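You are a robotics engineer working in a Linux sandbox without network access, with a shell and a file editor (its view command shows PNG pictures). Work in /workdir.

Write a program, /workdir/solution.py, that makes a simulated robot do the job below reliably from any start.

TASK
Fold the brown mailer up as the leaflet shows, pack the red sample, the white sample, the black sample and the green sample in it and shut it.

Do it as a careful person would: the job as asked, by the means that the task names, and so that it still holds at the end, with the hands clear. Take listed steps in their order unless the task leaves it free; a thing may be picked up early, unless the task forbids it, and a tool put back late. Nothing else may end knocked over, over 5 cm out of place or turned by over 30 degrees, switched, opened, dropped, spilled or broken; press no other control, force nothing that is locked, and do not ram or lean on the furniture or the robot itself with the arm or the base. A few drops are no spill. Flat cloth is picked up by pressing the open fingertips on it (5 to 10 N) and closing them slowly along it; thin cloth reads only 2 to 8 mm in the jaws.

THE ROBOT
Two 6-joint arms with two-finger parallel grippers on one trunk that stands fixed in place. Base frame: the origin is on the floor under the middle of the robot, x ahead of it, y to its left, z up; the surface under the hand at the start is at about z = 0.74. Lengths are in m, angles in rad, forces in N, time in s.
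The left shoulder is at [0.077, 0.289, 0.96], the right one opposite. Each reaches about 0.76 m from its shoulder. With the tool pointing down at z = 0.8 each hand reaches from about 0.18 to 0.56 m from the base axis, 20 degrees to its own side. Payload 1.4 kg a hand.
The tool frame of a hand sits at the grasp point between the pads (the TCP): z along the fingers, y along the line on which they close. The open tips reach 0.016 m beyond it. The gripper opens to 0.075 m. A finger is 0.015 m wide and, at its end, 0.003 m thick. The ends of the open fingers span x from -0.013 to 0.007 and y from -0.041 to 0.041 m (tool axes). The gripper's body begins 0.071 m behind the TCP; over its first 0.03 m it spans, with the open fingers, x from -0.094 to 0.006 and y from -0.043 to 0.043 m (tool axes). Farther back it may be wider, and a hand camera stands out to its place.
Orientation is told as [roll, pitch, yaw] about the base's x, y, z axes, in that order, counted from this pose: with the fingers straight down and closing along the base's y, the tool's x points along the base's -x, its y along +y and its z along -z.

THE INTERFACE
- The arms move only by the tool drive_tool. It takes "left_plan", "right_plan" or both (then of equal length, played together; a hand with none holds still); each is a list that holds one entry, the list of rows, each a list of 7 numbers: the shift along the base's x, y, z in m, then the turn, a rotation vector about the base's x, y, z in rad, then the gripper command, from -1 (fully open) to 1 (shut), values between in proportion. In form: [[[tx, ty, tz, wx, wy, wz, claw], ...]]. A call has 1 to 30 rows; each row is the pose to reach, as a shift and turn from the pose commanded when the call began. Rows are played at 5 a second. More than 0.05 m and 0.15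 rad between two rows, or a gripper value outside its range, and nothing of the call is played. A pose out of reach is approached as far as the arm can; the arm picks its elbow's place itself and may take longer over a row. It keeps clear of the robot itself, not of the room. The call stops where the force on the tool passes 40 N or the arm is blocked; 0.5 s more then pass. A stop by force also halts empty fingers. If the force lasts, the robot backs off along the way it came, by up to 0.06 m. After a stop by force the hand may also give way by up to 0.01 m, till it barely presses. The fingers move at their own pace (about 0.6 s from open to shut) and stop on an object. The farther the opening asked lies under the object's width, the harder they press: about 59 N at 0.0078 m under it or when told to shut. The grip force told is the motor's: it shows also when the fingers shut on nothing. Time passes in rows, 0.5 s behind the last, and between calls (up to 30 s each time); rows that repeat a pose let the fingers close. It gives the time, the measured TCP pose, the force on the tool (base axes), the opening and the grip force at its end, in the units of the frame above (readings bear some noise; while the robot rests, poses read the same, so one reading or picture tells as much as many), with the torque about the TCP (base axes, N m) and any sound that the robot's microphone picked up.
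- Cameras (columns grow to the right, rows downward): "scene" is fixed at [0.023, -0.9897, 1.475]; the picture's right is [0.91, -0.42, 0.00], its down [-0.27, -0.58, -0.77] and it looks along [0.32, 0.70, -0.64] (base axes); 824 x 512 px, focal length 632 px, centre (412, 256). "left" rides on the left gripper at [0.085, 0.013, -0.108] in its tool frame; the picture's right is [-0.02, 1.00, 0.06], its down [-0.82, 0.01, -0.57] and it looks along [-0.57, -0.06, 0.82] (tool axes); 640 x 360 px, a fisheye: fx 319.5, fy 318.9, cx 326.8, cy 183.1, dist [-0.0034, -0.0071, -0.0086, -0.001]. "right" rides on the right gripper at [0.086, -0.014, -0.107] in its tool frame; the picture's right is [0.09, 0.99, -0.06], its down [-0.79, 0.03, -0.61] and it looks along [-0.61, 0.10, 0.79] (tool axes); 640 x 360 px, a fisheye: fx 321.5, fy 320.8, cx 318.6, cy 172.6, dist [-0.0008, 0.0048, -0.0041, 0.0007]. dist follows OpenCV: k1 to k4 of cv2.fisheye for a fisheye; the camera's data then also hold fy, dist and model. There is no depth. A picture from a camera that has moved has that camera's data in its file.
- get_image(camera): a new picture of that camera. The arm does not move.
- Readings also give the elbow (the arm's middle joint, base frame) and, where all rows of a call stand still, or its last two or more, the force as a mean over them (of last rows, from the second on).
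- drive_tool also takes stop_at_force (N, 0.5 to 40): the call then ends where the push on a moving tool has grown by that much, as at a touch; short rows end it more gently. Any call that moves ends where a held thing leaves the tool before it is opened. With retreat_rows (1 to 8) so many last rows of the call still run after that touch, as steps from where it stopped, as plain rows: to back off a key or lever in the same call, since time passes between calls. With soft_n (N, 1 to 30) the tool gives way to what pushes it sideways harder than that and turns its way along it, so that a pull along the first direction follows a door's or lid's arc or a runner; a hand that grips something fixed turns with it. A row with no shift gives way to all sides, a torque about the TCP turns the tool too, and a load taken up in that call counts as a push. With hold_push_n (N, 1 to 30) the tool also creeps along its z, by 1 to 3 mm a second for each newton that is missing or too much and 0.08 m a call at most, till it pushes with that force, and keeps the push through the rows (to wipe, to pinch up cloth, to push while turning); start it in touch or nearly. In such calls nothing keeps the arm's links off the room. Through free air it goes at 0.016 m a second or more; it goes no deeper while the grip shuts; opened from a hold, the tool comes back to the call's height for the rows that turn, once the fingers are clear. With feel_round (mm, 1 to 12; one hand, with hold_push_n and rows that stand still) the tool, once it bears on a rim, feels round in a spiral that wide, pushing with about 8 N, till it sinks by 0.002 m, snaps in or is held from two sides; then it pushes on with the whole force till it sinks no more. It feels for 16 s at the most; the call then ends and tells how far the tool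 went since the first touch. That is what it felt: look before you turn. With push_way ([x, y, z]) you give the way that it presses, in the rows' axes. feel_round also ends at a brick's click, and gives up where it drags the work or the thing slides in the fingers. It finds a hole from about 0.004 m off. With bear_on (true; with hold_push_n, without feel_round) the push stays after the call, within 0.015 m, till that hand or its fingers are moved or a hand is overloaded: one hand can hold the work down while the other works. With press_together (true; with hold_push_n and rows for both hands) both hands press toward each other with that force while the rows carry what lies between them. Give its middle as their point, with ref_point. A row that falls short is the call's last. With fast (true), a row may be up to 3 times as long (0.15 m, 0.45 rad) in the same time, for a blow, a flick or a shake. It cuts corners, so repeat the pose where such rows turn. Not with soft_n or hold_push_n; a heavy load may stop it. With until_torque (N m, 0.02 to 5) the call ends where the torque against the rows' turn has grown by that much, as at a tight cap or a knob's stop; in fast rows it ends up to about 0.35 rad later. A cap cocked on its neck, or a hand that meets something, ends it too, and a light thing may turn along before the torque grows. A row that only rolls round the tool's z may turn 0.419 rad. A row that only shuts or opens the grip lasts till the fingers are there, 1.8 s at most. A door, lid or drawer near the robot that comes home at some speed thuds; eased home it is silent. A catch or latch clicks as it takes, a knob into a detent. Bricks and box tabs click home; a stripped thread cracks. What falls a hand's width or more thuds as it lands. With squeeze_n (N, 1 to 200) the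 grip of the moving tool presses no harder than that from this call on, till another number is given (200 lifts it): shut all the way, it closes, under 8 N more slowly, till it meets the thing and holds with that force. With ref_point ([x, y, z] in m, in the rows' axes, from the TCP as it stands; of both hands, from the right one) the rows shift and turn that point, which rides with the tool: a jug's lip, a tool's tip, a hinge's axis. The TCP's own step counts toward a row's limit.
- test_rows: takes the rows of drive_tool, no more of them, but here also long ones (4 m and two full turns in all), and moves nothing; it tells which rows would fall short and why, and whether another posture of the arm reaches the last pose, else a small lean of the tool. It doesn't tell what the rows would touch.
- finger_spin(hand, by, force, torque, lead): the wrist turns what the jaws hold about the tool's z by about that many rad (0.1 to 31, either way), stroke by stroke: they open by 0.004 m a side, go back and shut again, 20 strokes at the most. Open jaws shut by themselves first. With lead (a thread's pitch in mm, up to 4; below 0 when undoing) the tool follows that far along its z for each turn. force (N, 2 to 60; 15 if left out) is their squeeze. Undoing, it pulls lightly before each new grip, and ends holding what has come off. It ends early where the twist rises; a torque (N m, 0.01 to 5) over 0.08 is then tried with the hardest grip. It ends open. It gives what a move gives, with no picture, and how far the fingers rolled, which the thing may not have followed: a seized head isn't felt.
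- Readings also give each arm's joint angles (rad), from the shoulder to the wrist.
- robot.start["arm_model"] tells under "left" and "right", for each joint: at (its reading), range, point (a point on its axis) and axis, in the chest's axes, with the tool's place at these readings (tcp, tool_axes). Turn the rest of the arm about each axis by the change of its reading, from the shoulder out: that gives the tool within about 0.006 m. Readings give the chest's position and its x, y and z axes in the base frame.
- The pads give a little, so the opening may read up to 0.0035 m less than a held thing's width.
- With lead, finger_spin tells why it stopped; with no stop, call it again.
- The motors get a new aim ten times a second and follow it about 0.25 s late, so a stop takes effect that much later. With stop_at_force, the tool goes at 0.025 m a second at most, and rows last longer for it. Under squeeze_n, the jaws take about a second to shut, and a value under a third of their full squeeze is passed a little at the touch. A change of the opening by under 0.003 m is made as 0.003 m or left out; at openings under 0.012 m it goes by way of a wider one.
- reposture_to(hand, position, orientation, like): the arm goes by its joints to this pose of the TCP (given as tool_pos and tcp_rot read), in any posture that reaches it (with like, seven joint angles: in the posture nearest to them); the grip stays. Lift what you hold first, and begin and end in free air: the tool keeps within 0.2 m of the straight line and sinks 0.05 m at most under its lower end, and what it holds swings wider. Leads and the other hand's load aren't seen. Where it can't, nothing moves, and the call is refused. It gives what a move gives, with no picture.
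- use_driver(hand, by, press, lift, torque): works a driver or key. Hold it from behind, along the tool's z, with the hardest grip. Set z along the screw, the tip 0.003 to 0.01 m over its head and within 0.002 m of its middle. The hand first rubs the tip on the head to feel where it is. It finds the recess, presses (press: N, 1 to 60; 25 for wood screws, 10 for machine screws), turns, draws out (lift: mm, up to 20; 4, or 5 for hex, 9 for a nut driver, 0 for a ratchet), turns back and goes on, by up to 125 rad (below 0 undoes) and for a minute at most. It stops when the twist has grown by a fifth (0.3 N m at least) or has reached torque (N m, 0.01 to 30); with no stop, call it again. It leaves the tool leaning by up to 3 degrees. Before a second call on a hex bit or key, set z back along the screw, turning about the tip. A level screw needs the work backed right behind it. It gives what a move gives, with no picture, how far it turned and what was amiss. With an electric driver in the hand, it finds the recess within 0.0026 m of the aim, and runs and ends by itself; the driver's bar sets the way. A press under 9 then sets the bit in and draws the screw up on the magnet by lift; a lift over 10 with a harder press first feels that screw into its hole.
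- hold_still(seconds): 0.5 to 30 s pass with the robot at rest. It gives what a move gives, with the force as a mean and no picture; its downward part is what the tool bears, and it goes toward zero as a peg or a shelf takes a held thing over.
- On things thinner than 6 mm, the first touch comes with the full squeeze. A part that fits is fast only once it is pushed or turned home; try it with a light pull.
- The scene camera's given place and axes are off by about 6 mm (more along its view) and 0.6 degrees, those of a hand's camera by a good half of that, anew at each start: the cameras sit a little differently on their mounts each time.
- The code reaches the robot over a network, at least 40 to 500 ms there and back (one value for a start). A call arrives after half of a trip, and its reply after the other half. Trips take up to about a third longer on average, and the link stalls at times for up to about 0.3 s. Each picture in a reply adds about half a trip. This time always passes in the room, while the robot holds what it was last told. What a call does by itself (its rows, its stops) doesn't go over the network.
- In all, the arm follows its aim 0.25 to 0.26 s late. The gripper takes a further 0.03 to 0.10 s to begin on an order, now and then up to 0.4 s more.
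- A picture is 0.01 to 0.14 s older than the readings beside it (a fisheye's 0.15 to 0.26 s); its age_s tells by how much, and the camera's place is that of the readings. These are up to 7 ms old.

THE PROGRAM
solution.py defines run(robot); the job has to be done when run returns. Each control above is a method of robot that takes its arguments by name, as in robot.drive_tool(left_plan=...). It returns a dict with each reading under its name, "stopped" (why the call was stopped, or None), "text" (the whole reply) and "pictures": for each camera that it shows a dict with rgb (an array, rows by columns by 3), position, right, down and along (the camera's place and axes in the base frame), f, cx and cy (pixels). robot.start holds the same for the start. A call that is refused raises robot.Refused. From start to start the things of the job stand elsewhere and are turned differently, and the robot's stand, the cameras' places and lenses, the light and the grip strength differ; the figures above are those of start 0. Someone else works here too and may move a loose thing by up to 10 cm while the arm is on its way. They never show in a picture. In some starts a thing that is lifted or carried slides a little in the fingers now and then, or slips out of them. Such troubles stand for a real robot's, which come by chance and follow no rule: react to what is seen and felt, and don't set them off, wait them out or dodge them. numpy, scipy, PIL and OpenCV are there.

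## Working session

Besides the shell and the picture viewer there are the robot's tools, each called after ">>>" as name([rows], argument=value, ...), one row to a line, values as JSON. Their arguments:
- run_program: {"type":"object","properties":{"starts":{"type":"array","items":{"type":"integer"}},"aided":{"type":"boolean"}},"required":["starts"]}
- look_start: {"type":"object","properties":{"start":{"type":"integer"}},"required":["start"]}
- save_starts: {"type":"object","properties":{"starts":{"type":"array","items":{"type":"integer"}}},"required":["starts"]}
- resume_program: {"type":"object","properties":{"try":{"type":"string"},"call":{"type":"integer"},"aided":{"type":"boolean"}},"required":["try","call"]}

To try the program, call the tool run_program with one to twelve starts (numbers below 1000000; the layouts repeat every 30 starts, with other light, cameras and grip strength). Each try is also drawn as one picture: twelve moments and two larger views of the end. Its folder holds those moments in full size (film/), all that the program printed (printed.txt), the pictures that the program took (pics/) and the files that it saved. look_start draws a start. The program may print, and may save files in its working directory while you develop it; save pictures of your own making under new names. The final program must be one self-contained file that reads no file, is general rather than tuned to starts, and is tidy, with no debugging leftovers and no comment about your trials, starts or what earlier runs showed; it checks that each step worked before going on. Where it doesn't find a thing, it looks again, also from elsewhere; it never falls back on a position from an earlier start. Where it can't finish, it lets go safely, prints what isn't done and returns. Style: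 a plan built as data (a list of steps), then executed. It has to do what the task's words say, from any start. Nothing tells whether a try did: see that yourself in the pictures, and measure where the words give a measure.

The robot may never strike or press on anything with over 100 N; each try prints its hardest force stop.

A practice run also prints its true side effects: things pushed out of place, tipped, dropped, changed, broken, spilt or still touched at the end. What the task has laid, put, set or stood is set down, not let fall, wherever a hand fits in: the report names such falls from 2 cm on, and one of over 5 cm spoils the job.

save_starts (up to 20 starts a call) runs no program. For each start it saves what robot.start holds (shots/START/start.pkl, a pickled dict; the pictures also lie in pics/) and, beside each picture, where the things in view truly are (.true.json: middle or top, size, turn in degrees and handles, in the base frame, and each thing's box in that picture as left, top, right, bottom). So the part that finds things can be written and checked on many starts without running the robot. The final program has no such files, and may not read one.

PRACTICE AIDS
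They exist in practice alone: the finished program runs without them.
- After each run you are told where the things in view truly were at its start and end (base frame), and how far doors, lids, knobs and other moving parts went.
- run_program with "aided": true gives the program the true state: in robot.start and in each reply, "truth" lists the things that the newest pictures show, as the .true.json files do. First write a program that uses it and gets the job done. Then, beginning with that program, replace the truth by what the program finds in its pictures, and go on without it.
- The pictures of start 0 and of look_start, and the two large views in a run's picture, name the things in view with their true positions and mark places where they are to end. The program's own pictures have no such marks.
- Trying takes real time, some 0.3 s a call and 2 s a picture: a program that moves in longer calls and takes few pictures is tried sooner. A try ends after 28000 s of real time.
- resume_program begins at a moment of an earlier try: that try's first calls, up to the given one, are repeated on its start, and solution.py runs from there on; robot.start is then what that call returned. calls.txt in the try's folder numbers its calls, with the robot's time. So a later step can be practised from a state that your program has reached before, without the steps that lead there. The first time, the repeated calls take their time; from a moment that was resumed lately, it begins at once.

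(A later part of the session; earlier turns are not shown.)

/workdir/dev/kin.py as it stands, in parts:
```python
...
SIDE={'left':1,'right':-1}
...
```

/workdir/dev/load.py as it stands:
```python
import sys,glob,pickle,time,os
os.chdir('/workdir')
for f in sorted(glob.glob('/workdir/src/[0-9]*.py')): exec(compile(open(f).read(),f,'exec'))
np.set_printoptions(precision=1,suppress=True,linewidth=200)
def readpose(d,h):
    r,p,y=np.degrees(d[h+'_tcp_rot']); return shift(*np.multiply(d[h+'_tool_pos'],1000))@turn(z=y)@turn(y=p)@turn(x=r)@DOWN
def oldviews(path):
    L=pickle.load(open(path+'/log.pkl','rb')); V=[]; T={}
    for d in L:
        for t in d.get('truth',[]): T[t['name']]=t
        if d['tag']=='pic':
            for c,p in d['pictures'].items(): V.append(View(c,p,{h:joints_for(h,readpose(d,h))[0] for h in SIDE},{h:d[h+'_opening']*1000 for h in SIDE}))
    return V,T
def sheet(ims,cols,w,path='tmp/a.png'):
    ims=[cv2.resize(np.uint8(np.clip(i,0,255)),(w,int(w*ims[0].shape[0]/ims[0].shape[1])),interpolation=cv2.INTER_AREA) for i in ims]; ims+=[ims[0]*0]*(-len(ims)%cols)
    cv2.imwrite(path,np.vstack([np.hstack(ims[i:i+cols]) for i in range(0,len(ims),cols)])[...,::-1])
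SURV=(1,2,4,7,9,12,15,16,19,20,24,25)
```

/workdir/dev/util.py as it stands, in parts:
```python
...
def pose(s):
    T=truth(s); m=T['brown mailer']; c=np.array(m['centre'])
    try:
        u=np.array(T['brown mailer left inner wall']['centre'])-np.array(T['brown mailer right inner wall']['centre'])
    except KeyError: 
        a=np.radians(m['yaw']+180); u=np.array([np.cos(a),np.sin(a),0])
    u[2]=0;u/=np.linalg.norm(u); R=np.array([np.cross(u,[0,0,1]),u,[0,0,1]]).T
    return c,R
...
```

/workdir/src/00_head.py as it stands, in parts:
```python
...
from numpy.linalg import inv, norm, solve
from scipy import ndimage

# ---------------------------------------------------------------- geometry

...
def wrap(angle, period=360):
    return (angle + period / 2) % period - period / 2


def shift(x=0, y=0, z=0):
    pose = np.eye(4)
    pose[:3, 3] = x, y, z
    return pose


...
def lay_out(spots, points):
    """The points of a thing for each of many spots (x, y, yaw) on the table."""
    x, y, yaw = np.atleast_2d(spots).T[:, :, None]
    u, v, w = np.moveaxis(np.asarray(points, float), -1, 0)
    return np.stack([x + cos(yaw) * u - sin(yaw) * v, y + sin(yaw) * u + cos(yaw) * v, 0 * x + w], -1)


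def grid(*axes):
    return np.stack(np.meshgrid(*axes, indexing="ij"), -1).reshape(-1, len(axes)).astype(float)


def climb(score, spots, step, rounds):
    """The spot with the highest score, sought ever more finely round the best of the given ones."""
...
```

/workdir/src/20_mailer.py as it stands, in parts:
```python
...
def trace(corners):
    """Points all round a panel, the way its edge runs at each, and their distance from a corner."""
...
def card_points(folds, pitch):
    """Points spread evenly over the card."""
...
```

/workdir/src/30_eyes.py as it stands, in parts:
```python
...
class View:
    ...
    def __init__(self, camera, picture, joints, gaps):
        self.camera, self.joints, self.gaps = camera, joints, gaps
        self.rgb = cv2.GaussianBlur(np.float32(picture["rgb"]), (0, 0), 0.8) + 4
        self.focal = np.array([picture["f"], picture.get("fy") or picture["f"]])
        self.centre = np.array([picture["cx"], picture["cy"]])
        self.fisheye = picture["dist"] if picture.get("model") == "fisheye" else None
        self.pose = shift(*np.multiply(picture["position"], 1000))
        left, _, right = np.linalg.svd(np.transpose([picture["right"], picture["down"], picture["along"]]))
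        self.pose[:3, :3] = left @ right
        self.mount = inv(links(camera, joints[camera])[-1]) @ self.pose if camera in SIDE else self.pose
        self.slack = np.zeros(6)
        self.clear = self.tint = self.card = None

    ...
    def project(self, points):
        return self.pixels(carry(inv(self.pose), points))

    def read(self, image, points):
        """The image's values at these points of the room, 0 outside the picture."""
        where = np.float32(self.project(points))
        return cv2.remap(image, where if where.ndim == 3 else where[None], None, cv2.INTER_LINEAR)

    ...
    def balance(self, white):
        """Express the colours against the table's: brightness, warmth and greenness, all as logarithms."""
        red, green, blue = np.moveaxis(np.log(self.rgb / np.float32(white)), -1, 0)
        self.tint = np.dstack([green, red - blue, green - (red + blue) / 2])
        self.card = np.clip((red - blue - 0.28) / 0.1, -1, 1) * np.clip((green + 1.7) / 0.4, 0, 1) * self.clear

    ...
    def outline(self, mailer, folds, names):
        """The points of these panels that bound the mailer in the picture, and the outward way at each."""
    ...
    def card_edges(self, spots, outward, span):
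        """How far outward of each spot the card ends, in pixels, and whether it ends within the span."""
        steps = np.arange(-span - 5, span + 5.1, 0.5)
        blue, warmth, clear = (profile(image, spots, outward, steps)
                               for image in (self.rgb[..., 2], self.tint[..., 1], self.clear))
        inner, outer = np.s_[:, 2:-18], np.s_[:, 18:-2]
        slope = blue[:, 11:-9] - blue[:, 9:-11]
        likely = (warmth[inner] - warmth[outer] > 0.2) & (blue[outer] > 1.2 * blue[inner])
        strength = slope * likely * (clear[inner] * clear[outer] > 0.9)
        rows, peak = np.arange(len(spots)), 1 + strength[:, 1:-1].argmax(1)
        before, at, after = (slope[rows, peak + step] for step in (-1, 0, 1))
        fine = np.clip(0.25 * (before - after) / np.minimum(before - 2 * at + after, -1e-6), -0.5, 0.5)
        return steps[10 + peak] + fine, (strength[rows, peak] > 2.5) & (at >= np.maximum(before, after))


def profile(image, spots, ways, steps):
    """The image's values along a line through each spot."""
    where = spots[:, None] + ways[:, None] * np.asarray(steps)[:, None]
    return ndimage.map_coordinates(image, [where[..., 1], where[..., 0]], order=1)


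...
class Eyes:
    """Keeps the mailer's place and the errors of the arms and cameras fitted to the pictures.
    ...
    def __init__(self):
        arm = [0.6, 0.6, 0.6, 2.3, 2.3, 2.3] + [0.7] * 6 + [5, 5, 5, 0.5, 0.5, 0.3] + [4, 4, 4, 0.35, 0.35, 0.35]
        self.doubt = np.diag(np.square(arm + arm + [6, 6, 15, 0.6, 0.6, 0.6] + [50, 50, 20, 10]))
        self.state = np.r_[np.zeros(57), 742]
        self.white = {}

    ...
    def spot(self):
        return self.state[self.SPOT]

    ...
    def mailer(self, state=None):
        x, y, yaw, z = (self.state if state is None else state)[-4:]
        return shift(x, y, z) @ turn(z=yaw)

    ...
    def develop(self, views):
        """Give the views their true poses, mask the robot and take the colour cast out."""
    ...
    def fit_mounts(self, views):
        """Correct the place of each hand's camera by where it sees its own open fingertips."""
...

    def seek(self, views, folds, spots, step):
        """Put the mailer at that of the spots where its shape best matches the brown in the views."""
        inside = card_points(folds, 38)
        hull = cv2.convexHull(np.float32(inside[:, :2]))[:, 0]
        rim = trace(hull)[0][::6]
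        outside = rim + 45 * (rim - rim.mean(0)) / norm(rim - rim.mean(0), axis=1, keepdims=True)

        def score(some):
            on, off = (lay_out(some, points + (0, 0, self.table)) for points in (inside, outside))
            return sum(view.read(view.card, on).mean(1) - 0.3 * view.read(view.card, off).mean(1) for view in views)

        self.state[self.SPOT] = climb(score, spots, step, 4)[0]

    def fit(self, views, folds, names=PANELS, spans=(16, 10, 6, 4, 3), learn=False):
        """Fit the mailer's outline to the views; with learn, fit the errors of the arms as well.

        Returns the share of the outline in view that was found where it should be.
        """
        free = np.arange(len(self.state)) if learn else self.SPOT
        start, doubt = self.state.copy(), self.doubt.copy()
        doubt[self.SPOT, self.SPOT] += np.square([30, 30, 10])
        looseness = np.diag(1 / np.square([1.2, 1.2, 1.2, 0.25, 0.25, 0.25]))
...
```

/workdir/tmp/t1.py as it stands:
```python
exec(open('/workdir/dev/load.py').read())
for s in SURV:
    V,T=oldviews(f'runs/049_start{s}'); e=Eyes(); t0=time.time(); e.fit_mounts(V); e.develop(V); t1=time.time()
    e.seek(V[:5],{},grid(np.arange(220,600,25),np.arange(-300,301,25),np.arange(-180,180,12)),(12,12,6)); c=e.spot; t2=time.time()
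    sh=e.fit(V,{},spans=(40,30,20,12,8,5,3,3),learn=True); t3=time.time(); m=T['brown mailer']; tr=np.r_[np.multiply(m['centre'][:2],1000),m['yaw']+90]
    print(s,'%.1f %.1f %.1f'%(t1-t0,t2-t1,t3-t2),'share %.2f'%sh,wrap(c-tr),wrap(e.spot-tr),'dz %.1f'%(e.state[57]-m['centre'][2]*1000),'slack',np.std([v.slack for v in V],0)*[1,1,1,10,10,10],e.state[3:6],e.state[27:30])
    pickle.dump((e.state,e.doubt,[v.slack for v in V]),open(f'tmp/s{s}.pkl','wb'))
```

```bash
cd /workdir && cat > tmp/t2.py <<'E'
exec(open('/workdir/dev/load.py').read())
np.set_printoptions(precision=2)
D={h:[] for h in SIDE}; ims=[]
for s in SURV:
    V,T=oldviews(f'runs/049_start{s}'); e=Eyes()
    for i in (12,13,14,36,37,38): e.doubt[i,i]=400
    m=T['brown mailer']; tr=np.r_[np.multiply(m['centre'][:2],1000),m['yaw']+90,m['centre'][2]*1000]; e.state[54:]=tr
    e.fit_mounts(V); e.develop(V)
    if s==19: ims=[np.dstack([v.card*120+128]*3) for v in V if v.camera!='scene'][:6]+[v.rgb/e.white[v.camera]*200 for v in V if v.camera!='scene'][:6]
    sh=e.fit(V,{},spans=(40,30,20,12,8,5,3,3),learn=True)
    pickle.dump((e.state,e.doubt,[v.slack for v in V]),open(f'tmp/s{s}.pkl','wb'))
    g=(e.state[54:]-tr)[[0,1,3]]
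    for h in SIDE: x=e.state[e.PART[h]].copy(); x[12:15]-=g; D[h].append(x)
    o='%2d %.2f'%(s,sh)
    for c in ('left','right','scene'):
        I=[];O=[]
        for v in V:
            if v.camera==c:
                p,sp,n=v.outline(e.mailer(),{},PANELS); ok=profile(v.clear,sp,n,[-5,5]).min(1)>.9; w=profile(v.tint[...,1],sp,n,[-6,6])[ok]; I+=list(w[:,0]); O+=list(w[:,1])
        o+=' | %s %s'%(np.percentile(I,[5,50,95]),np.percentile(O,[5,50,90]))
    print(o)
for h in SIDE:
    X=np.array(D[h]); A=np.c_[X[:,3:6],np.ones(len(X))]; c=np.linalg.lstsq(A,X[:,12:15],rcond=None)[0]; print(c.T,(X[:,12:15]-A@c).std(0)); print(X.mean(0).reshape(4,6),X.std(0).reshape(4,6),sep='\n')
sheet(ims,3,500)
E
python tmp/t2.py
```

```text
 1 0.91 | [0.28 0.33 0.36] [-0.04 -0.    0.03] | [0.32 0.37 0.4 ] [-0.04 -0.    0.03] | [-0.08  0.3   0.33] [-0.14 -0.01  0.01]
 2 0.95 | [0.25 0.31 0.39] [-0.1  -0.04  0.05] | [0.24 0.29 0.38] [-0.08 -0.03  0.06] | [0.26 0.4  0.44] [-0.07  0.05  0.07]
 4 0.90 | [0.39 0.42 0.48] [-0.01  0.    0.06] | [0.37 0.4  0.45] [-0.01  0.01  0.05] | [-0.08  0.44  0.5 ] [-0.1   0.    0.06]
 7 0.81 | [0.3  0.34 0.37] [-0.07 -0.01  0.07] | [0.27 0.33 0.37] [-0.05  0.    0.12] | [-0.29  0.33  0.4 ] [-0.29 -0.03  0.05]
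 9 0.85 | [0.35 0.42 0.44] [-0.04 -0.    0.06] | [0.32 0.37 0.39] [-0.04 -0.    0.13] | [-0.    0.36  0.38] [-0.02 -0.    0.12]
12 0.95 | [0.32 0.35 0.4 ] [-0.02  0.    0.04] | [0.31 0.35 0.38] [-0.01  0.    0.02] | [0.37 0.39 0.41] [-0.01  0.01  0.02]
15 0.93 | [0.31 0.43 0.47] [-0.1  -0.    0.04] | [0.28 0.39 0.43] [-0.08 -0.    0.03] | [-0.16  0.35  0.4 ] [-0.18 -0.02  0.02]
16 0.86 | [0.35 0.38 0.4 ] [-0.01 -0.    0.08] | [0.38 0.41 0.44] [-0.02 -0.    0.12] | [0.37 0.39 0.41] [-0.    0.    0.14]
19 0.82 | [0.08 0.33 0.4 ] [-0.12 -0.02  0.03] | [0.05 0.3  0.37] [-0.14 -0.02  0.01] | [-0.33  0.26  0.37] [-0.33 -0.05 -0.01]
20 0.92 | [0.27 0.34 0.41] [-0.06  0.05  0.15] | [0.21 0.29 0.36] [-0.11 -0.01  0.08] | [-0.03  0.4   0.48] [-0.05  0.01  0.19]
24 0.93 | [0.3  0.36 0.42] [-0.09 -0.03  0.02] | [0.27 0.35 0.4 ] [-0.08 -0.04  0.02] | [0.34 0.38 0.43] [-0.05 -0.02  0.05]
25 0.93 | [0.28 0.38 0.42] [-0.07  0.    0.03] | [0.3  0.45 0.49] [-0.08  0.01  0.03] | [0.18 0.38 0.42] [-0.08 -0.01  0.01]
[[ 4.34  0.33  0.12  0.08]
 [ 0.16  1.63 -0.72  0.1 ]
 [-0.48  0.07 -0.   -0.51]] [1.45 1.05 0.54]
[[ 0.09  0.2   0.14  0.9  -0.08  0.33]
 [-0.3  -0.    0.12 -0.31 -0.27 -0.3 ]
 [ 4.01 -0.13 -0.95  0.18 -0.41  0.02]
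 [ 1.29 -0.95  1.31  0.08  0.07  0.  ]]
[[0.22 0.16 0.1  1.83 1.02 2.16]
 [0.07 0.13 0.08 0.11 0.14 0.08]
 [8.22 2.19 1.04 0.14 0.1  0.05]
 [1.35 2.13 3.25 0.1  0.14 0.18]]
[[ 4.31 -0.58 -0.29  1.37]
 [-0.11  1.55 -0.8   0.85]
 [-0.51  0.12  0.3  -0.56]] [1.02 0.92 0.92]
[[-0.    0.1   0.24  0.46  0.02 -0.29]
 [-0.19  0.08  0.05 -0.31 -0.28 -0.18]
 [ 3.44  1.06 -0.88 -0.26 -0.39 -0.  ]
 [ 0.82 -0.5  -0.49 -0.11  0.05  0.03]]
[[ 0.29  0.14  0.15  2.6   2.08  1.6 ]
 [ 0.09  0.1   0.14  0.09  0.13  0.08]
 [10.95  3.68  1.64  0.18  0.19  0.07]
 [ 2.11  1.75  3.09  0.21  0.23  0.21]]
```

View /workdir/tmp/a.png

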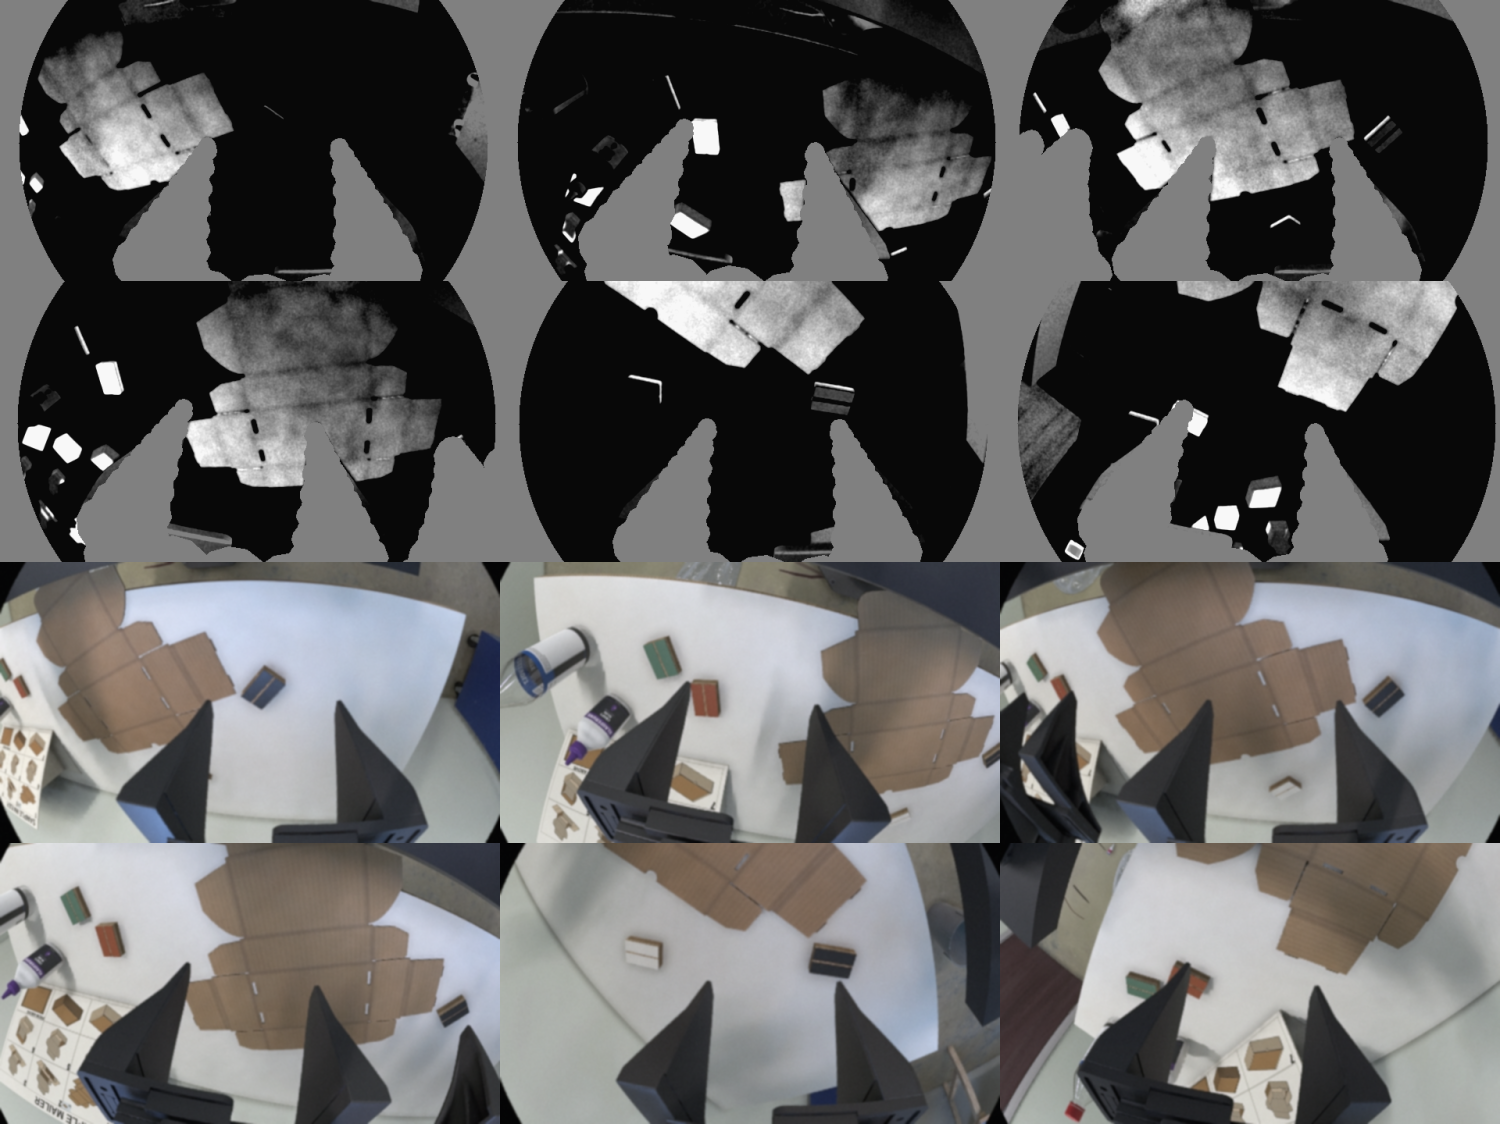

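```bash
cd /workdir && python - <<'E'
import re
p='src/30_eyes.py'; s=open(p).read()
s=s.replace("np.clip((red - blue - 0.28) / 0.1, -1, 1) * np.clip((green + 1.7) / 0.4, 0, 1) * self.clear","np.clip((red - blue - 0.17) / 0.08, -1, 1) * self.clear")
s=s.replace("warmth[inner] - warmth[outer] > 0.2)","warmth[inner] - warmth[outer] > 0.15)")
s=s.replace("""        arm = [0.6, 0.6, 0.6, 2.3, 2.3, 2.3] + [0.7] * 6 + [5, 5, 5, 0.5, 0.5, 0.3] + [4, 4, 4, 0.35, 0.35, 0.35]
        self.doubt = np.diag(np.square(arm + arm + [6, 6, 15, 0.6, 0.6, 0.6] + [50, 50, 20, 10]))
""","""        arm = np.diag([0.5] * 3 + [2.3] * 3 + [0.7] * 6 + [3] * 3 + [0.5, 0.5, 0.3] + [4] * 3 + [0.35] * 3)
        arm[12:14, 3:6] += 2.3 * np.array([(4.3, 0, 0), (0, 1.6, -0.75)])  # wrist offsets turn the tips more than move them
        spread = block_diag(arm, arm, np.diag([6, 6, 15, 0.6, 0.6, 0.6, 50, 50, 20, 10]))
        self.doubt = spread @ spread.T
""")
open(p,'w').write(s)
p='src/00_head.py'; s=open(p).read(); s=s.replace("from scipy import ndimage\n","from scipy import ndimage\nfrom scipy.linalg import block_diag\n"); open(p,'w').write(s)
E
python tmp/t1.py | cut -c1-120
cat >> dev/load.py <<'E'
def surveyed(s):
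    V,T=oldviews(f'runs/049_start{s}'); e=Eyes(); e.state,e.doubt,sl=pickle.load(open(f'tmp/s{s}.pkl','rb'))
    for v,x in zip(V,sl): v.slack=x
    e.develop(V); return V,T,e
E
cat > tmp/t3.py <<'E'
exec(open('/workdir/dev/load.py').read())
np.set_printoptions(precision=2)
S={c:[] for c in COLOURS+('side','ring')}; ims={c:[] for c in COLOURS}
for s in SURV:
    V,T,e=surveyed(s); g=e.spot[:2]-np.multiply(T['brown mailer']['centre'][:2],1000)
    for c in COLOURS:
        t=T[c+' sample']; spot=np.r_[np.multiply(t['centre'][:2],1000)+g,t['yaw']]; best=[]
        for v in V:
            if v.camera=='scene': continue
            P=lay_out(spot,grid([-20,0,20],[-11,11],[e.table+18]))[0]
            if v.read(v.clear,P).min()<1 or norm(P[0]-v.pose[:3,3])>520: continue
            S[c].append(np.median(v.read(v.tint,P)[0],0)); best.append((norm(P[0]-v.pose[:3,3]),v,v.project(P.mean(0))))
            for n in ((31,0),(-31,0),(0,21),(0,-21)):
                Q=lay_out(spot,[(*n,e.table+9),(0,0,e.table+9),(n[0]*1.5,n[1]*1.6,e.table)])[0]; d=v.pose[:3,3]-Q[0]
                if (Q[0]-Q[1])@d/norm(d)/norm(n)>.35 and v.read(v.clear,Q).min()==1: S['side'].append(v.read(v.tint,Q)[0,0]); S['ring'].append(v.read(v.tint,Q)[0,2])
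        d,v,u=min(best,key=lambda x:x[0]); ims[c].append(cv2.getRectSubPix(v.rgb/e.white[v.camera]*200,(110,110),tuple(map(float,u)))[::-1,::-1])
for c in S: print(c,len(S[c]),*np.percentile(S[c],[1,10,50,90,99],axis=0).T)
sheet(sum(ims.values(),[]),12,140)
E
python tmp/t3.py
```

```text
1 0.4 0.5 1.3 share 0.93 [  4.  -22.1  -1. ] [-0.6 -0.6 -0.1] dz 1.9 slack [0.7 0.5 0.4 1.  1.3 0.6] [ 2.1 -2.3 -0.1] [-
2 0.3 0.4 1.3 share 0.95 [  2.8 -13.   -1.4] [-0.4 -1.5 -0.4] dz 1.3 slack [0.7 0.4 0.3 0.6 1.2 0.4] [-0.5 -1.3 -3.2] [-
4 0.3 0.4 1.3 share 0.90 [-2.  -6.2  2. ] [ 0.5 -1.1 -0.3] dz 0.7 slack [0.7 0.4 0.6 0.8 1.4 0.4] [-2.   1.4  1.8] [-0.9
7 0.3 0.4 1.3 share 0.83 [ 4.2 -8.3  0.9] [-1.  -1.2 -0.3] dz 0.3 slack [0.6 0.3 0.5 1.1 1.2 0.7] [ 1.2 -0.3  0.4] [-1.9
9 0.3 0.4 1.3 share 0.86 [12.4  4.3  3.6] [-1.9 -0.6 -0.6] dz 2.6 slack [0.5 0.2 0.5 1.  1.4 0.6] [ 3.  -0.3  2.7] [ 4.3
12 0.3 0.4 1.2 share 0.95 [10.1 -6.3 -0.3] [-0.5 -1.  -0.5] dz -0.1 slack [0.6 0.4 0.3 0.9 1.3 0.4] [2.1 0.4 3.5] [-2.1 
15 0.3 0.4 1.3 share 0.93 [33.2 23.8 -0.4] [-0.4 -1.2  0.2] dz 1.9 slack [0.7 0.3 0.5 1.  1.3 0.5] [2.2 0.6 1.2] [ 5.3  
16 0.3 0.4 1.3 share 0.86 [-5.8 -6.9  0. ] [-0.1 -1.   0.1] dz -0.5 slack [0.8 0.5 0.4 0.9 1.5 0.7] [-1.1 -0.3 -1. ] [-1
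19 0.3 0.4 1.3 share 0.09 [ -43.4  -94.7 -117.7] [ -43.4  -94.7 -117.7] dz -6.0 slack [0.4 0.3 0.4 1.7 1.4 0.8] [0. 0. 0
20 0.3 0.4 1.4 share 0.92 [3.5 4.  3.1] [0.4 1.  0.4] dz 1.6 slack [0.8 0.5 0.4 1.  1.2 0.7] [-1.3 -0.8  1. ] [3.4 0.6 2
24 0.3 0.5 1.3 share 0.93 [ 7.4  1.6 -0.7] [-1.4 -1.5  0.5] dz 0.9 slack [0.7 0.3 0.5 0.8 1.4 0.9] [ 2.3  1.4 -0.5] [-0.
25 0.3 0.4 1.3 share 0.93 [29.  -8.2  3.9] [-0.9  0.   0.5] dz 2.3 slack [0.7 0.6 0.6 1.1 1.5 0.5] [3.6 0.1 2. ] [ 0.4  
red 37 [-1.4  -1.24 -0.99 -0.82 -0.26] [0.14 0.61 0.77 0.87 0.94] [-0.29 -0.24 -0.16 -0.09 -0.03]
white 45 [-0.46 -0.28 -0.02  0.18  0.29] [-0.02 -0.    0.01  0.03  0.12] [-0.   -0.    0.    0.02  0.03]
black 39 [-1.54 -1.45 -1.28 -0.63 -0.48] [-0.28 -0.15 -0.04  0.29  0.36] [-0.05 -0.03 -0.01  0.01  0.01]
green 36 [-1.02 -0.86 -0.65 -0.48 -0.13] [-0.3  -0.24 -0.13 -0.08 -0.01] [0.06 0.17 0.2  0.25 0.26]
side 136 [-1.46 -1.15 -0.85 -0.59 -0.  ] [-0.02  0.28  0.36  0.44  0.51] [-0.03 -0.01  0.02  0.05  0.07]
ring 136 [-0.93 -0.45 -0.17 -0.01  0.06] [-0.13 -0.03  0.01  0.05  0.33] [-0.03 -0.01 -0.    0.01  0.04]
```

View /workdir/tmp/a.png

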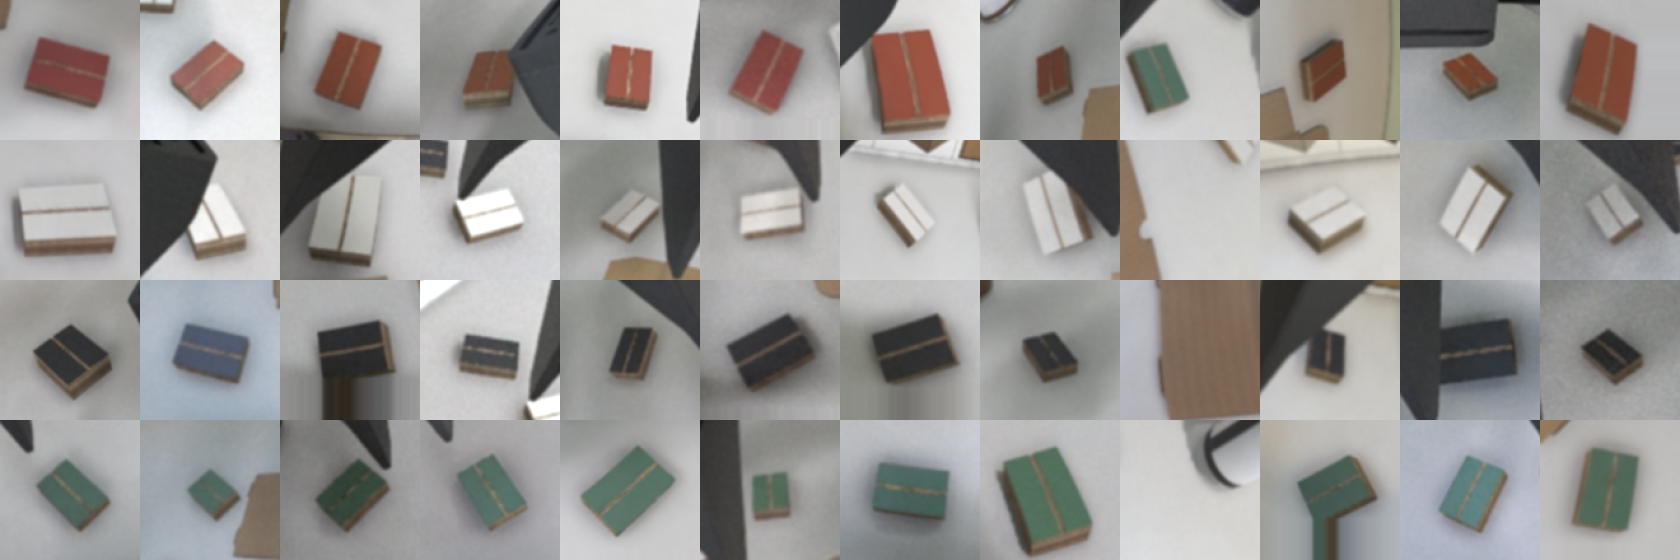

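```bash
cd /workdir && python - <<'E'
p='src/30_eyes.py'; s=open(p).read()
a=s.index("    def seek("); b=s.index("    def fit(self")
s=s[:a]+'''    def seek(self, views, folds, spots, step):
        """The spot, near one of these, where the mailer's shape best matches the brown in the views."""
        inside, outside = card_points(folds, 33), grid(np.arange(-180, 370, 26), np.arange(-286, 287, 26), [0])
        away = cKDTree(card_points(folds, 8)[:, :2]).query(outside[:, :2])[0]
        outside = outside[(away > 12) & (away < 45)]

        def score(some):
            on, off = (lay_out(some, points + (0, 0, self.table)) for points in (inside, outside))
            return sum(view.read(view.card, on).sum(1) - view.read(view.brown, off).sum(1) for view in views)

        return climb(score, spots, step, 4)

'''+s[b:]
s=s.replace("""        self.card = np.clip((red - blue - 0.17) / 0.08, -1, 1) * self.clear
""","""        self.brown = ramp(red - blue, 0.09, 0.25) * self.clear
        self.card = 2 * self.brown - self.clear
""").replace("self.clear = self.tint = self.card = None","self.clear = self.tint = self.brown = self.card = None")
open(p,'w').write(s)
p='src/00_head.py'; s=open(p).read(); s=s.replace("import block_diag\n","import block_diag\nfrom scipy.spatial import cKDTree\n").replace("def shift(",'''def ramp(values, zero, one):
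    return np.clip((values - zero) / (one - zero), 0, 1)


def shift('''); open(p,'w').write(s)
E
cat > src/35_table.py <<'E'
# ---------------------------------------------------------------- things on the table


def paint(view, colour):
    """How much each pixel looks like the top of this sample, from -1 to 1."""
    light, warmth, green = np.moveaxis(view.tint, -1, 0)
    grey = ramp(warmth, 0.25, 0.1) * ramp(abs(green), 0.12, 0.07)
    dark = ramp(light - cv2.blur(cv2.dilate(light, np.ones((45, 45))), (25, 25)), -0.3, -0.55)
    like = {"red": ramp(warmth - 2 * green, 0.45, 0.7) * ramp(green, -0.02, -0.06),
            "green": ramp(green, 0.07, 0.14),
            "black": grey * np.maximum(dark * ramp(light, -0.25, -0.5), ramp(light, -0.7, -1)),
            "white": grey * (1 - dark) * ramp(light, -1, -0.7)}[colour]
    return (2 * like - 1) * view.clear


def find_sample(views, colour, floor, spots, step, rounds):
    """The spot, near one of these, where a sample of this colour lies, and how well it matches (up to 1)."""
    half = SAMPLE[:2] / 2
    rim, along, corner = (part[::2] for part in trace(half * [(1, 1), (1, -1), (-1, -1), (-1, 1)]))
    outward = np.cross((0, 0, 1), along[corner > 3])
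    rim = rim[corner > 3] + (0, 0, floor)
    up = np.array([0, 0, SAMPLE[2]])
    top = np.vstack([rim - 1.5 * outward + up, grid((-20, 0, 20), (-11, 11), [floor]) + up])
    top = top[abs(top[:, 1]) > 3]
    tops = [paint(view, colour) for view in views]
    sides = [np.minimum(view.card, -like) for view, like in zip(views, tops)]
    others = [-view.card if colour == "white" else -like for view, like in zip(views, tops)]

    def score(some):
        on_top, low, high, beyond, before = (lay_out(some, points) for points in (
            top, rim + 0.2 * up, rim + 0.85 * up, rim + 2 * outward + up, rim + 4 * outward))
        normals = lay_out(some * (0, 0, 1), outward)
        total, seen = np.zeros((3, len(some))), np.full((3, len(some)), 0.05)
        for view, like, side, other in zip(views, tops, sides, others):
            rays = view.pose[:3, 3] - high
            distance = norm(rays, axis=-1)
            facing = (rays * normals).sum(-1) / distance
            shown, sharp = ramp(facing, 0.08, 0.4), (view.focal[0] / distance[:, 0]) ** 2
            total += sharp * [view.read(like, on_top).mean(1),
                              ((view.read(side, low) + view.read(side, high)) * shown).mean(1) / 2,
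                              np.where(facing > 0, -view.read(view.card, before), view.read(other, beyond)).mean(1)]
            clear = view.read(view.clear, high)
            seen += sharp * [clear.mean(1), (clear * shown).mean(1), clear.mean(1)]
        return (total / seen).mean(0)

    return climb(score, spots, step, rounds)


E
cat > tmp/t1.py <<'E'
exec(open('/workdir/dev/load.py').read())
for s in SURV:
    V,T=oldviews(f'runs/049_start{s}'); e=Eyes(); t0=time.time(); e.fit_mounts(V); e.develop(V); t1=time.time()
    H=sorted([e.seek(V[:7],{},grid(np.arange(220,600,30),np.arange(-300,301,30),np.arange(a,a+90,15)),(15,15,7)) for a in range(-135,180,90)],key=lambda x:-x[1])
    c=e.state[e.SPOT]=H[0][0]; t2=time.time()
    sh=e.fit(V,{},spans=(40,30,20,12,8,5,3,3),learn=True); t3=time.time(); m=T['brown mailer']; tr=np.r_[np.multiply(m['centre'][:2],1000),m['yaw']+90]
    print(s,'%.1f %.1f %.1f'%(t1-t0,t2-t1,t3-t2),'share %.2f'%sh,wrap(c-tr),wrap(e.spot-tr),[(int(h[0][2]),int(h[1])) for h in H])
    pickle.dump((e.state,e.doubt,[v.slack for v in V]),open(f'tmp/s{s}.pkl','wb'))
E
python tmp/t1.py
cat > tmp/t4.py <<'E'
exec(open('/workdir/dev/load.py').read())
for s in SURV:
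    V,T,e=surveyed(s); o='%2d'%s; t0=time.time()
    for c in COLOURS:
        t=T[c+' sample']; spot=np.r_[np.multiply(t['centre'][:2],1000),t['yaw']]
        G=grid(np.arange(170,730,14),np.arange(-620,621,14),np.arange(0,180,45))
        x,sc=find_sample(V,c,e.table,G,(6,6,18),7)
        x2,sc2=find_sample(V,c,e.table,G[norm(G[:,:2]-spot[:2],axis=1)>60],(6,6,18),4)
        o+=' | %s %s %.2f (%.2f)'%(c[0],np.r_[x[:2]-spot[:2],wrap(x[2]-spot[2],180)].round().astype(int),sc,sc2)
    print(o,'%.0fs'%(time.time()-t0),flush=True)
E
python tmp/t4.py
```

```text
1 0.4 1.2 1.3 share 0.93 [  8.8 -32.2   0. ] [-0.5 -0.6 -0.1] [(7, 490), (122, 370), (-106, 370), (122, 368)]
2 0.3 1.1 1.4 share 0.95 [  2.2 -20.2  -1.2] [-0.4 -1.5 -0.4] [(3, 459), (113, 333), (133, 329), (-116, 326)]
4 0.3 1.0 1.3 share 0.90 [-1.8  2.   0.8] [ 0.5 -1.1 -0.3] [(4, 464), (110, 351), (-110, 349), (122, 336)]
7 0.3 1.0 1.3 share 0.83 [-10.    5.2  -2.7] [-1.1 -1.2 -0.3] [(117, 442), (121, 430), (-115, 366), (7, 347)]
9 0.3 1.0 1.3 share 0.86 [24.  -4.   2.8] [-1.8 -0.6 -0.6] [(212, 453), (-146, 449), (87, 360), (-39, 355)]
12 0.3 1.0 1.3 share 0.95 [ -7.  -12.4   0.8] [-0.5 -1.  -0.5] [(-86, 440), (23, 338), (38, 335), (159, 329)]
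15 0.3 1.0 1.3 share 0.93 [19.   8.8  1. ] [-0.4 -1.2  0.2] [(-7, 411), (108, 360), (-116, 358), (119, 341)]
16 0.3 1.0 1.3 share 0.86 [-1.  -3.2 -2.2] [-0.1 -1.   0.1] [(3, 498), (121, 363), (121, 363), (-105, 349)]
19 0.3 1.0 1.3 share 0.83 [-10.8  -5.   -1. ] [-0.1 -0.3  0.3] [(202, 343), (-150, 304), (-35, 295), (80, 273)]
20 0.3 1.0 1.3 share 0.92 [ 4.  10.6  1.2] [0.4 1.  0.4] [(-2, 388), (-132, 271), (133, 270), (109, 268)]
24 0.3 1.0 1.3 share 0.93 [ 13.  -10.    0.2] [-1.4 -1.5  0.5] [(-2, 402), (103, 286), (-129, 277), (126, 252)]
25 0.3 1.0 1.2 share 0.93 [14.8  0.8 -1.2] [-1.   0.   0.5] [(29, 494), (30, 493), (-84, 403), (150, 374)]
 1 | r [-1  0  1] 0.67 (0.18) | w [0 1 0] 0.77 (0.47) | b [-2  0  0] 0.75 (0.18) | g [-3 -2  0] 0.63 (0.18) 10s
 2 | r [ 0  1 -1] 0.61 (0.25) | w [-1 -1  0] 0.61 (0.54) | b [ 0 -1  0] 0.54 (0.27) | g [ -18 -488   38] 0.26 (0.25) 10s
 4 | r [1 1 1] 0.77 (0.18) | w [1 1 0] 0.83 (0.51) | b [ 1 -1  0] 0.73 (0.30) | g [ 0 -2  0] 0.78 (0.32) 10s
 7 | r [ 1 -2  1] 0.63 (0.18) | w [-3  0  1] 0.74 (0.53) | b [-3  0  0] 0.68 (0.19) | g [ 0 -1 -1] 0.64 (0.18) 10s
 9 | r [-3  2 -1] 0.74 (0.20) | w [-2 -2  1] 0.72 (0.54) | b [ 0 -1  0] 0.79 (0.28) | g [-2  1  1] 0.70 (0.26) 10s
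12 | r [-1  0  0] 0.55 (0.23) | w [ 10 -10 -90] 0.64 (0.58) | b [-1 -1 -1] 0.68 (0.23) | g [-1 -2  1] 0.60 (0.23) 10s
15 | r [-1 -1  0] 0.79 (0.20) | w [-2 -1  1] 0.81 (0.50) | b [ 0 -3  1] 0.78 (0.20) | g [ 0 -3  1] 0.66 (0.20) 10s
16 | r [-1 -2  0] 0.70 (0.24) | w [-1  0  0] 0.74 (0.56) | b [ 0  0 -1] 0.77 (0.24) | g [0 1 0] 0.74 (0.24) 10s
19 | r [1 1 0] 0.67 (0.21) | w [-1 -1  2] 0.70 (0.53) | b [ 2 -1  1] 0.76 (0.31) | g [0 1 0] 0.58 (0.32) 10s
20 | r [0 1 0] 0.68 (0.20) | w [-1  2  0] 0.73 (0.51) | b [0 3 1] 0.61 (0.20) | g [-1  0  1] 0.49 (0.20) 10s
24 | r [-2 -2  0] 0.73 (0.24) | w [-2  0  0] 0.76 (0.59) | b [-2  0 -1] 0.71 (0.32) | g [-2 -3  1] 0.66 (0.32) 10s
25 | r [ 1  1 -1] 0.69 (0.20) | w [-2 -1  4] 0.77 (0.69) | b [ 0 -1  0] 0.79 (0.26) | g [0 1 0] 0.64 (0.24) 10s
```

```bash
cd /workdir && python - <<'E'
p='src/35_table.py'; s=open(p).read()
a=s.index("def find_sample(")
s=s[:a]+'''def find_sample(views, colour, floor, spots, step):
    """The spot, near one of these, where a sample of this colour lies, and how well it matches (0 to 1).

    A sample has a painted top with a groove along it, and brown sides.
    """
    rim, along, corner = (part[::2] for part in trace(SAMPLE[:2] / 2 * [(1, 1), (1, -1), (-1, -1), (-1, 1)]))
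    rim, outward = rim[corner > 3] + (0, 0, floor), np.cross((0, 0, 1), along[corner > 3])
    up = np.array([0, 0, SAMPLE[2]])
    top = np.vstack([rim - 1.5 * outward, grid((-20, 0, 20), (-11, 11), [floor])]) + up
    shape = (top[abs(top[:, 1]) > 3], grid(range(-25, 26, 10), [0], [floor]) + up,
             rim + 0.2 * up, rim + 0.85 * up, rim + 2 * outward + up, rim + 4 * outward)
    looks = []
    for view in views:
        like = paint(view, colour)
        line = cv2.morphologyEx(view.tint[..., 0] * (-1 if colour == "white" else 1), cv2.MORPH_TOPHAT, np.ones((9, 9)))
        looks.append((view, like, ramp(line, 0.02, 0.1) * view.clear, view.brown * (1 - like),
                      view.clear - (view.brown if colour == "white" else like)))

    def score(some):
        face, groove, low, high, beyond, before = (lay_out(some, points) for points in shape)
        normals = lay_out(some * (0, 0, 1), outward)
        total, seen = np.zeros((5, len(some))), np.full((5, len(some)), 0.03)
        for view, like, line, side, unlike in looks:
            rays = view.pose[:3, 3] - high
            distance = norm(rays, axis=-1)
            shown = ramp((rays * normals).sum(-1) / distance, 0.08, 0.4)
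            clear = view.read(view.clear, high)
            parts = ((view.read(like, face), clear), (view.read(unlike, beyond), clear),
                     ((view.read(side, low) + view.read(side, high)) / 2 * shown, clear * shown),
                     (view.read(view.brown, before) * shown, clear * shown), (view.read(line, groove), clear))
            sharpness = (view.focal[0] / distance[:, 0]) ** 2
            total += sharpness * [found.mean(1) for found, _ in parts]
            seen += sharpness * [could.mean(1) for _, could in parts]
        face, beyond, sides, before, groove = np.minimum(total / seen, 1)
        return face * (0.1 + 0.9 * beyond) * (0.2 + 0.8 * sides) * (1 - 0.7 * before) * (0.4 + 0.6 * groove)

    return climb(score, spots, step, 7)


'''
s=s.replace('''from -1 to 1."""
    light''','''from 0 to 1."""
    light''').replace("return (2 * like - 1) * view.clear","return like * view.clear")
open(p,'w').write(s)
E
sed -i 's/,(6,6,18),[0-9])/,(6,6,18))/' tmp/t4.py; python tmp/t4.py
cat > tmp/t5.py <<'E'
exec(open('/workdir/dev/load.py').read())
ims=[]
for s in SURV:
    V,T,e=surveyed(s); X=np.arange(950,100,-4); Y=np.arange(800,-800,-4); P=grid(X,Y,[e.table]).reshape(len(X),len(Y),3)
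    tot=0; n=1e-3; col=0
    for v in V:
        light=cv2.GaussianBlur(v.tint[...,0],(0,0),1); edge=np.hypot(*np.gradient(light))
        bare=np.float32((edge<.022)&(abs(v.tint[...,1])<.2)&(abs(v.tint[...,2])<.08)&(light>-.85))
        d=v.pose[:3,3]-P; w=v.read(cv2.erode(v.clear,np.ones((13,13))),P)*d[...,2]/norm(d,axis=-1)**2*v.focal[0]
        tot=tot+w*v.read(bare,P); n=n+w; col=col+w[...,None]*v.read(v.rgb/np.float32(e.white[v.camera]),P)
    a=col/n[...,None]*200; b=np.dstack([tot/n*255]*3); b[n<.1]=(0,0,160)
    a=np.ascontiguousarray(np.hstack([a,b])); cv2.putText(a,str(s),(5,20),0,.6,(255,255,0),2)
    for x in (200,400,600,800): a[(950-x)//4,::6]=(255,0,0)
    for y in range(-600,601,200): a[::6,(800-y)//4]=(255,0,0)
    ims.append(a)
sheet(ims,2,900)
E
python tmp/t5.py
```

```text
 1 | r [-1  1  1] 0.46 (0.05) | w [0 0 2] 0.55 (0.19) | b [-2  0  0] 0.53 (0.09) | g [-3 -2  0] 0.34 (0.04) 11s
 2 | r [ 0  1 -1] 0.39 (0.04) | w [ 1 -1  1] 0.46 (0.19) | b [-1 -3  1] 0.27 (0.07) | g [ 0 -1  5] 0.14 (0.03) 12s
 4 | r [2 1 1] 0.54 (0.03) | w [1 1 0] 0.60 (0.19) | b [ 1 -1 -1] 0.51 (0.10) | g [ 0 -2 -1] 0.54 (0.03) 11s
 7 | r [ 1 -2  0] 0.38 (0.04) | w [-2 -2 -1] 0.50 (0.22) | b [-4  0  3] 0.44 (0.08) | g [ 0 -1 -1] 0.39 (0.05) 11s
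 9 | r [-4  2 -1] 0.65 (0.03) | w [-1  0  0] 0.46 (0.21) | b [ 0 -1  1] 0.55 (0.07) | g [-2  0  0] 0.41 (0.02) 11s
12 | r [-2 -1  1] 0.36 (0.05) | w [1 1 0] 0.53 (0.18) | b [0 0 1] 0.50 (0.10) | g [-1 -2  1] 0.31 (0.02) 11s
15 | r [-2 -1 -1] 0.63 (0.05) | w [-2 -1  2] 0.54 (0.22) | b [ 0 -3  1] 0.60 (0.08) | g [ 0 -3  1] 0.36 (0.04) 11s
16 | r [-1 -2  1] 0.36 (0.05) | w [ 0 -1  0] 0.51 (0.21) | b [-1 -1 -1] 0.55 (0.08) | g [0 2 0] 0.35 (0.03) 11s
19 | r [1 2 2] 0.45 (0.02) | w [ 1 -1 -2] 0.38 (0.23) | b [ 2 -1  1] 0.56 (0.06) | g [0 2 1] 0.27 (0.06) 12s
20 | r [-1  1  0] 0.51 (0.07) | w [0 1 1] 0.53 (0.16) | b [ 0  3 -2] 0.38 (0.07) | g [-1  0  1] 0.26 (0.02) 11s
24 | r [-2 -2  0] 0.45 (0.05) | w [-1 -1  0] 0.55 (0.21) | b [-2  0  1] 0.47 (0.06) | g [ 0 -4  1] 0.29 (0.06) 11s
25 | r [ 0  1 -1] 0.52 (0.03) | w [ 0 -1  0] 0.55 (0.18) | b [-1 -1  0] 0.61 (0.08) | g [0 1 0] 0.38 (0.04) 11s
```

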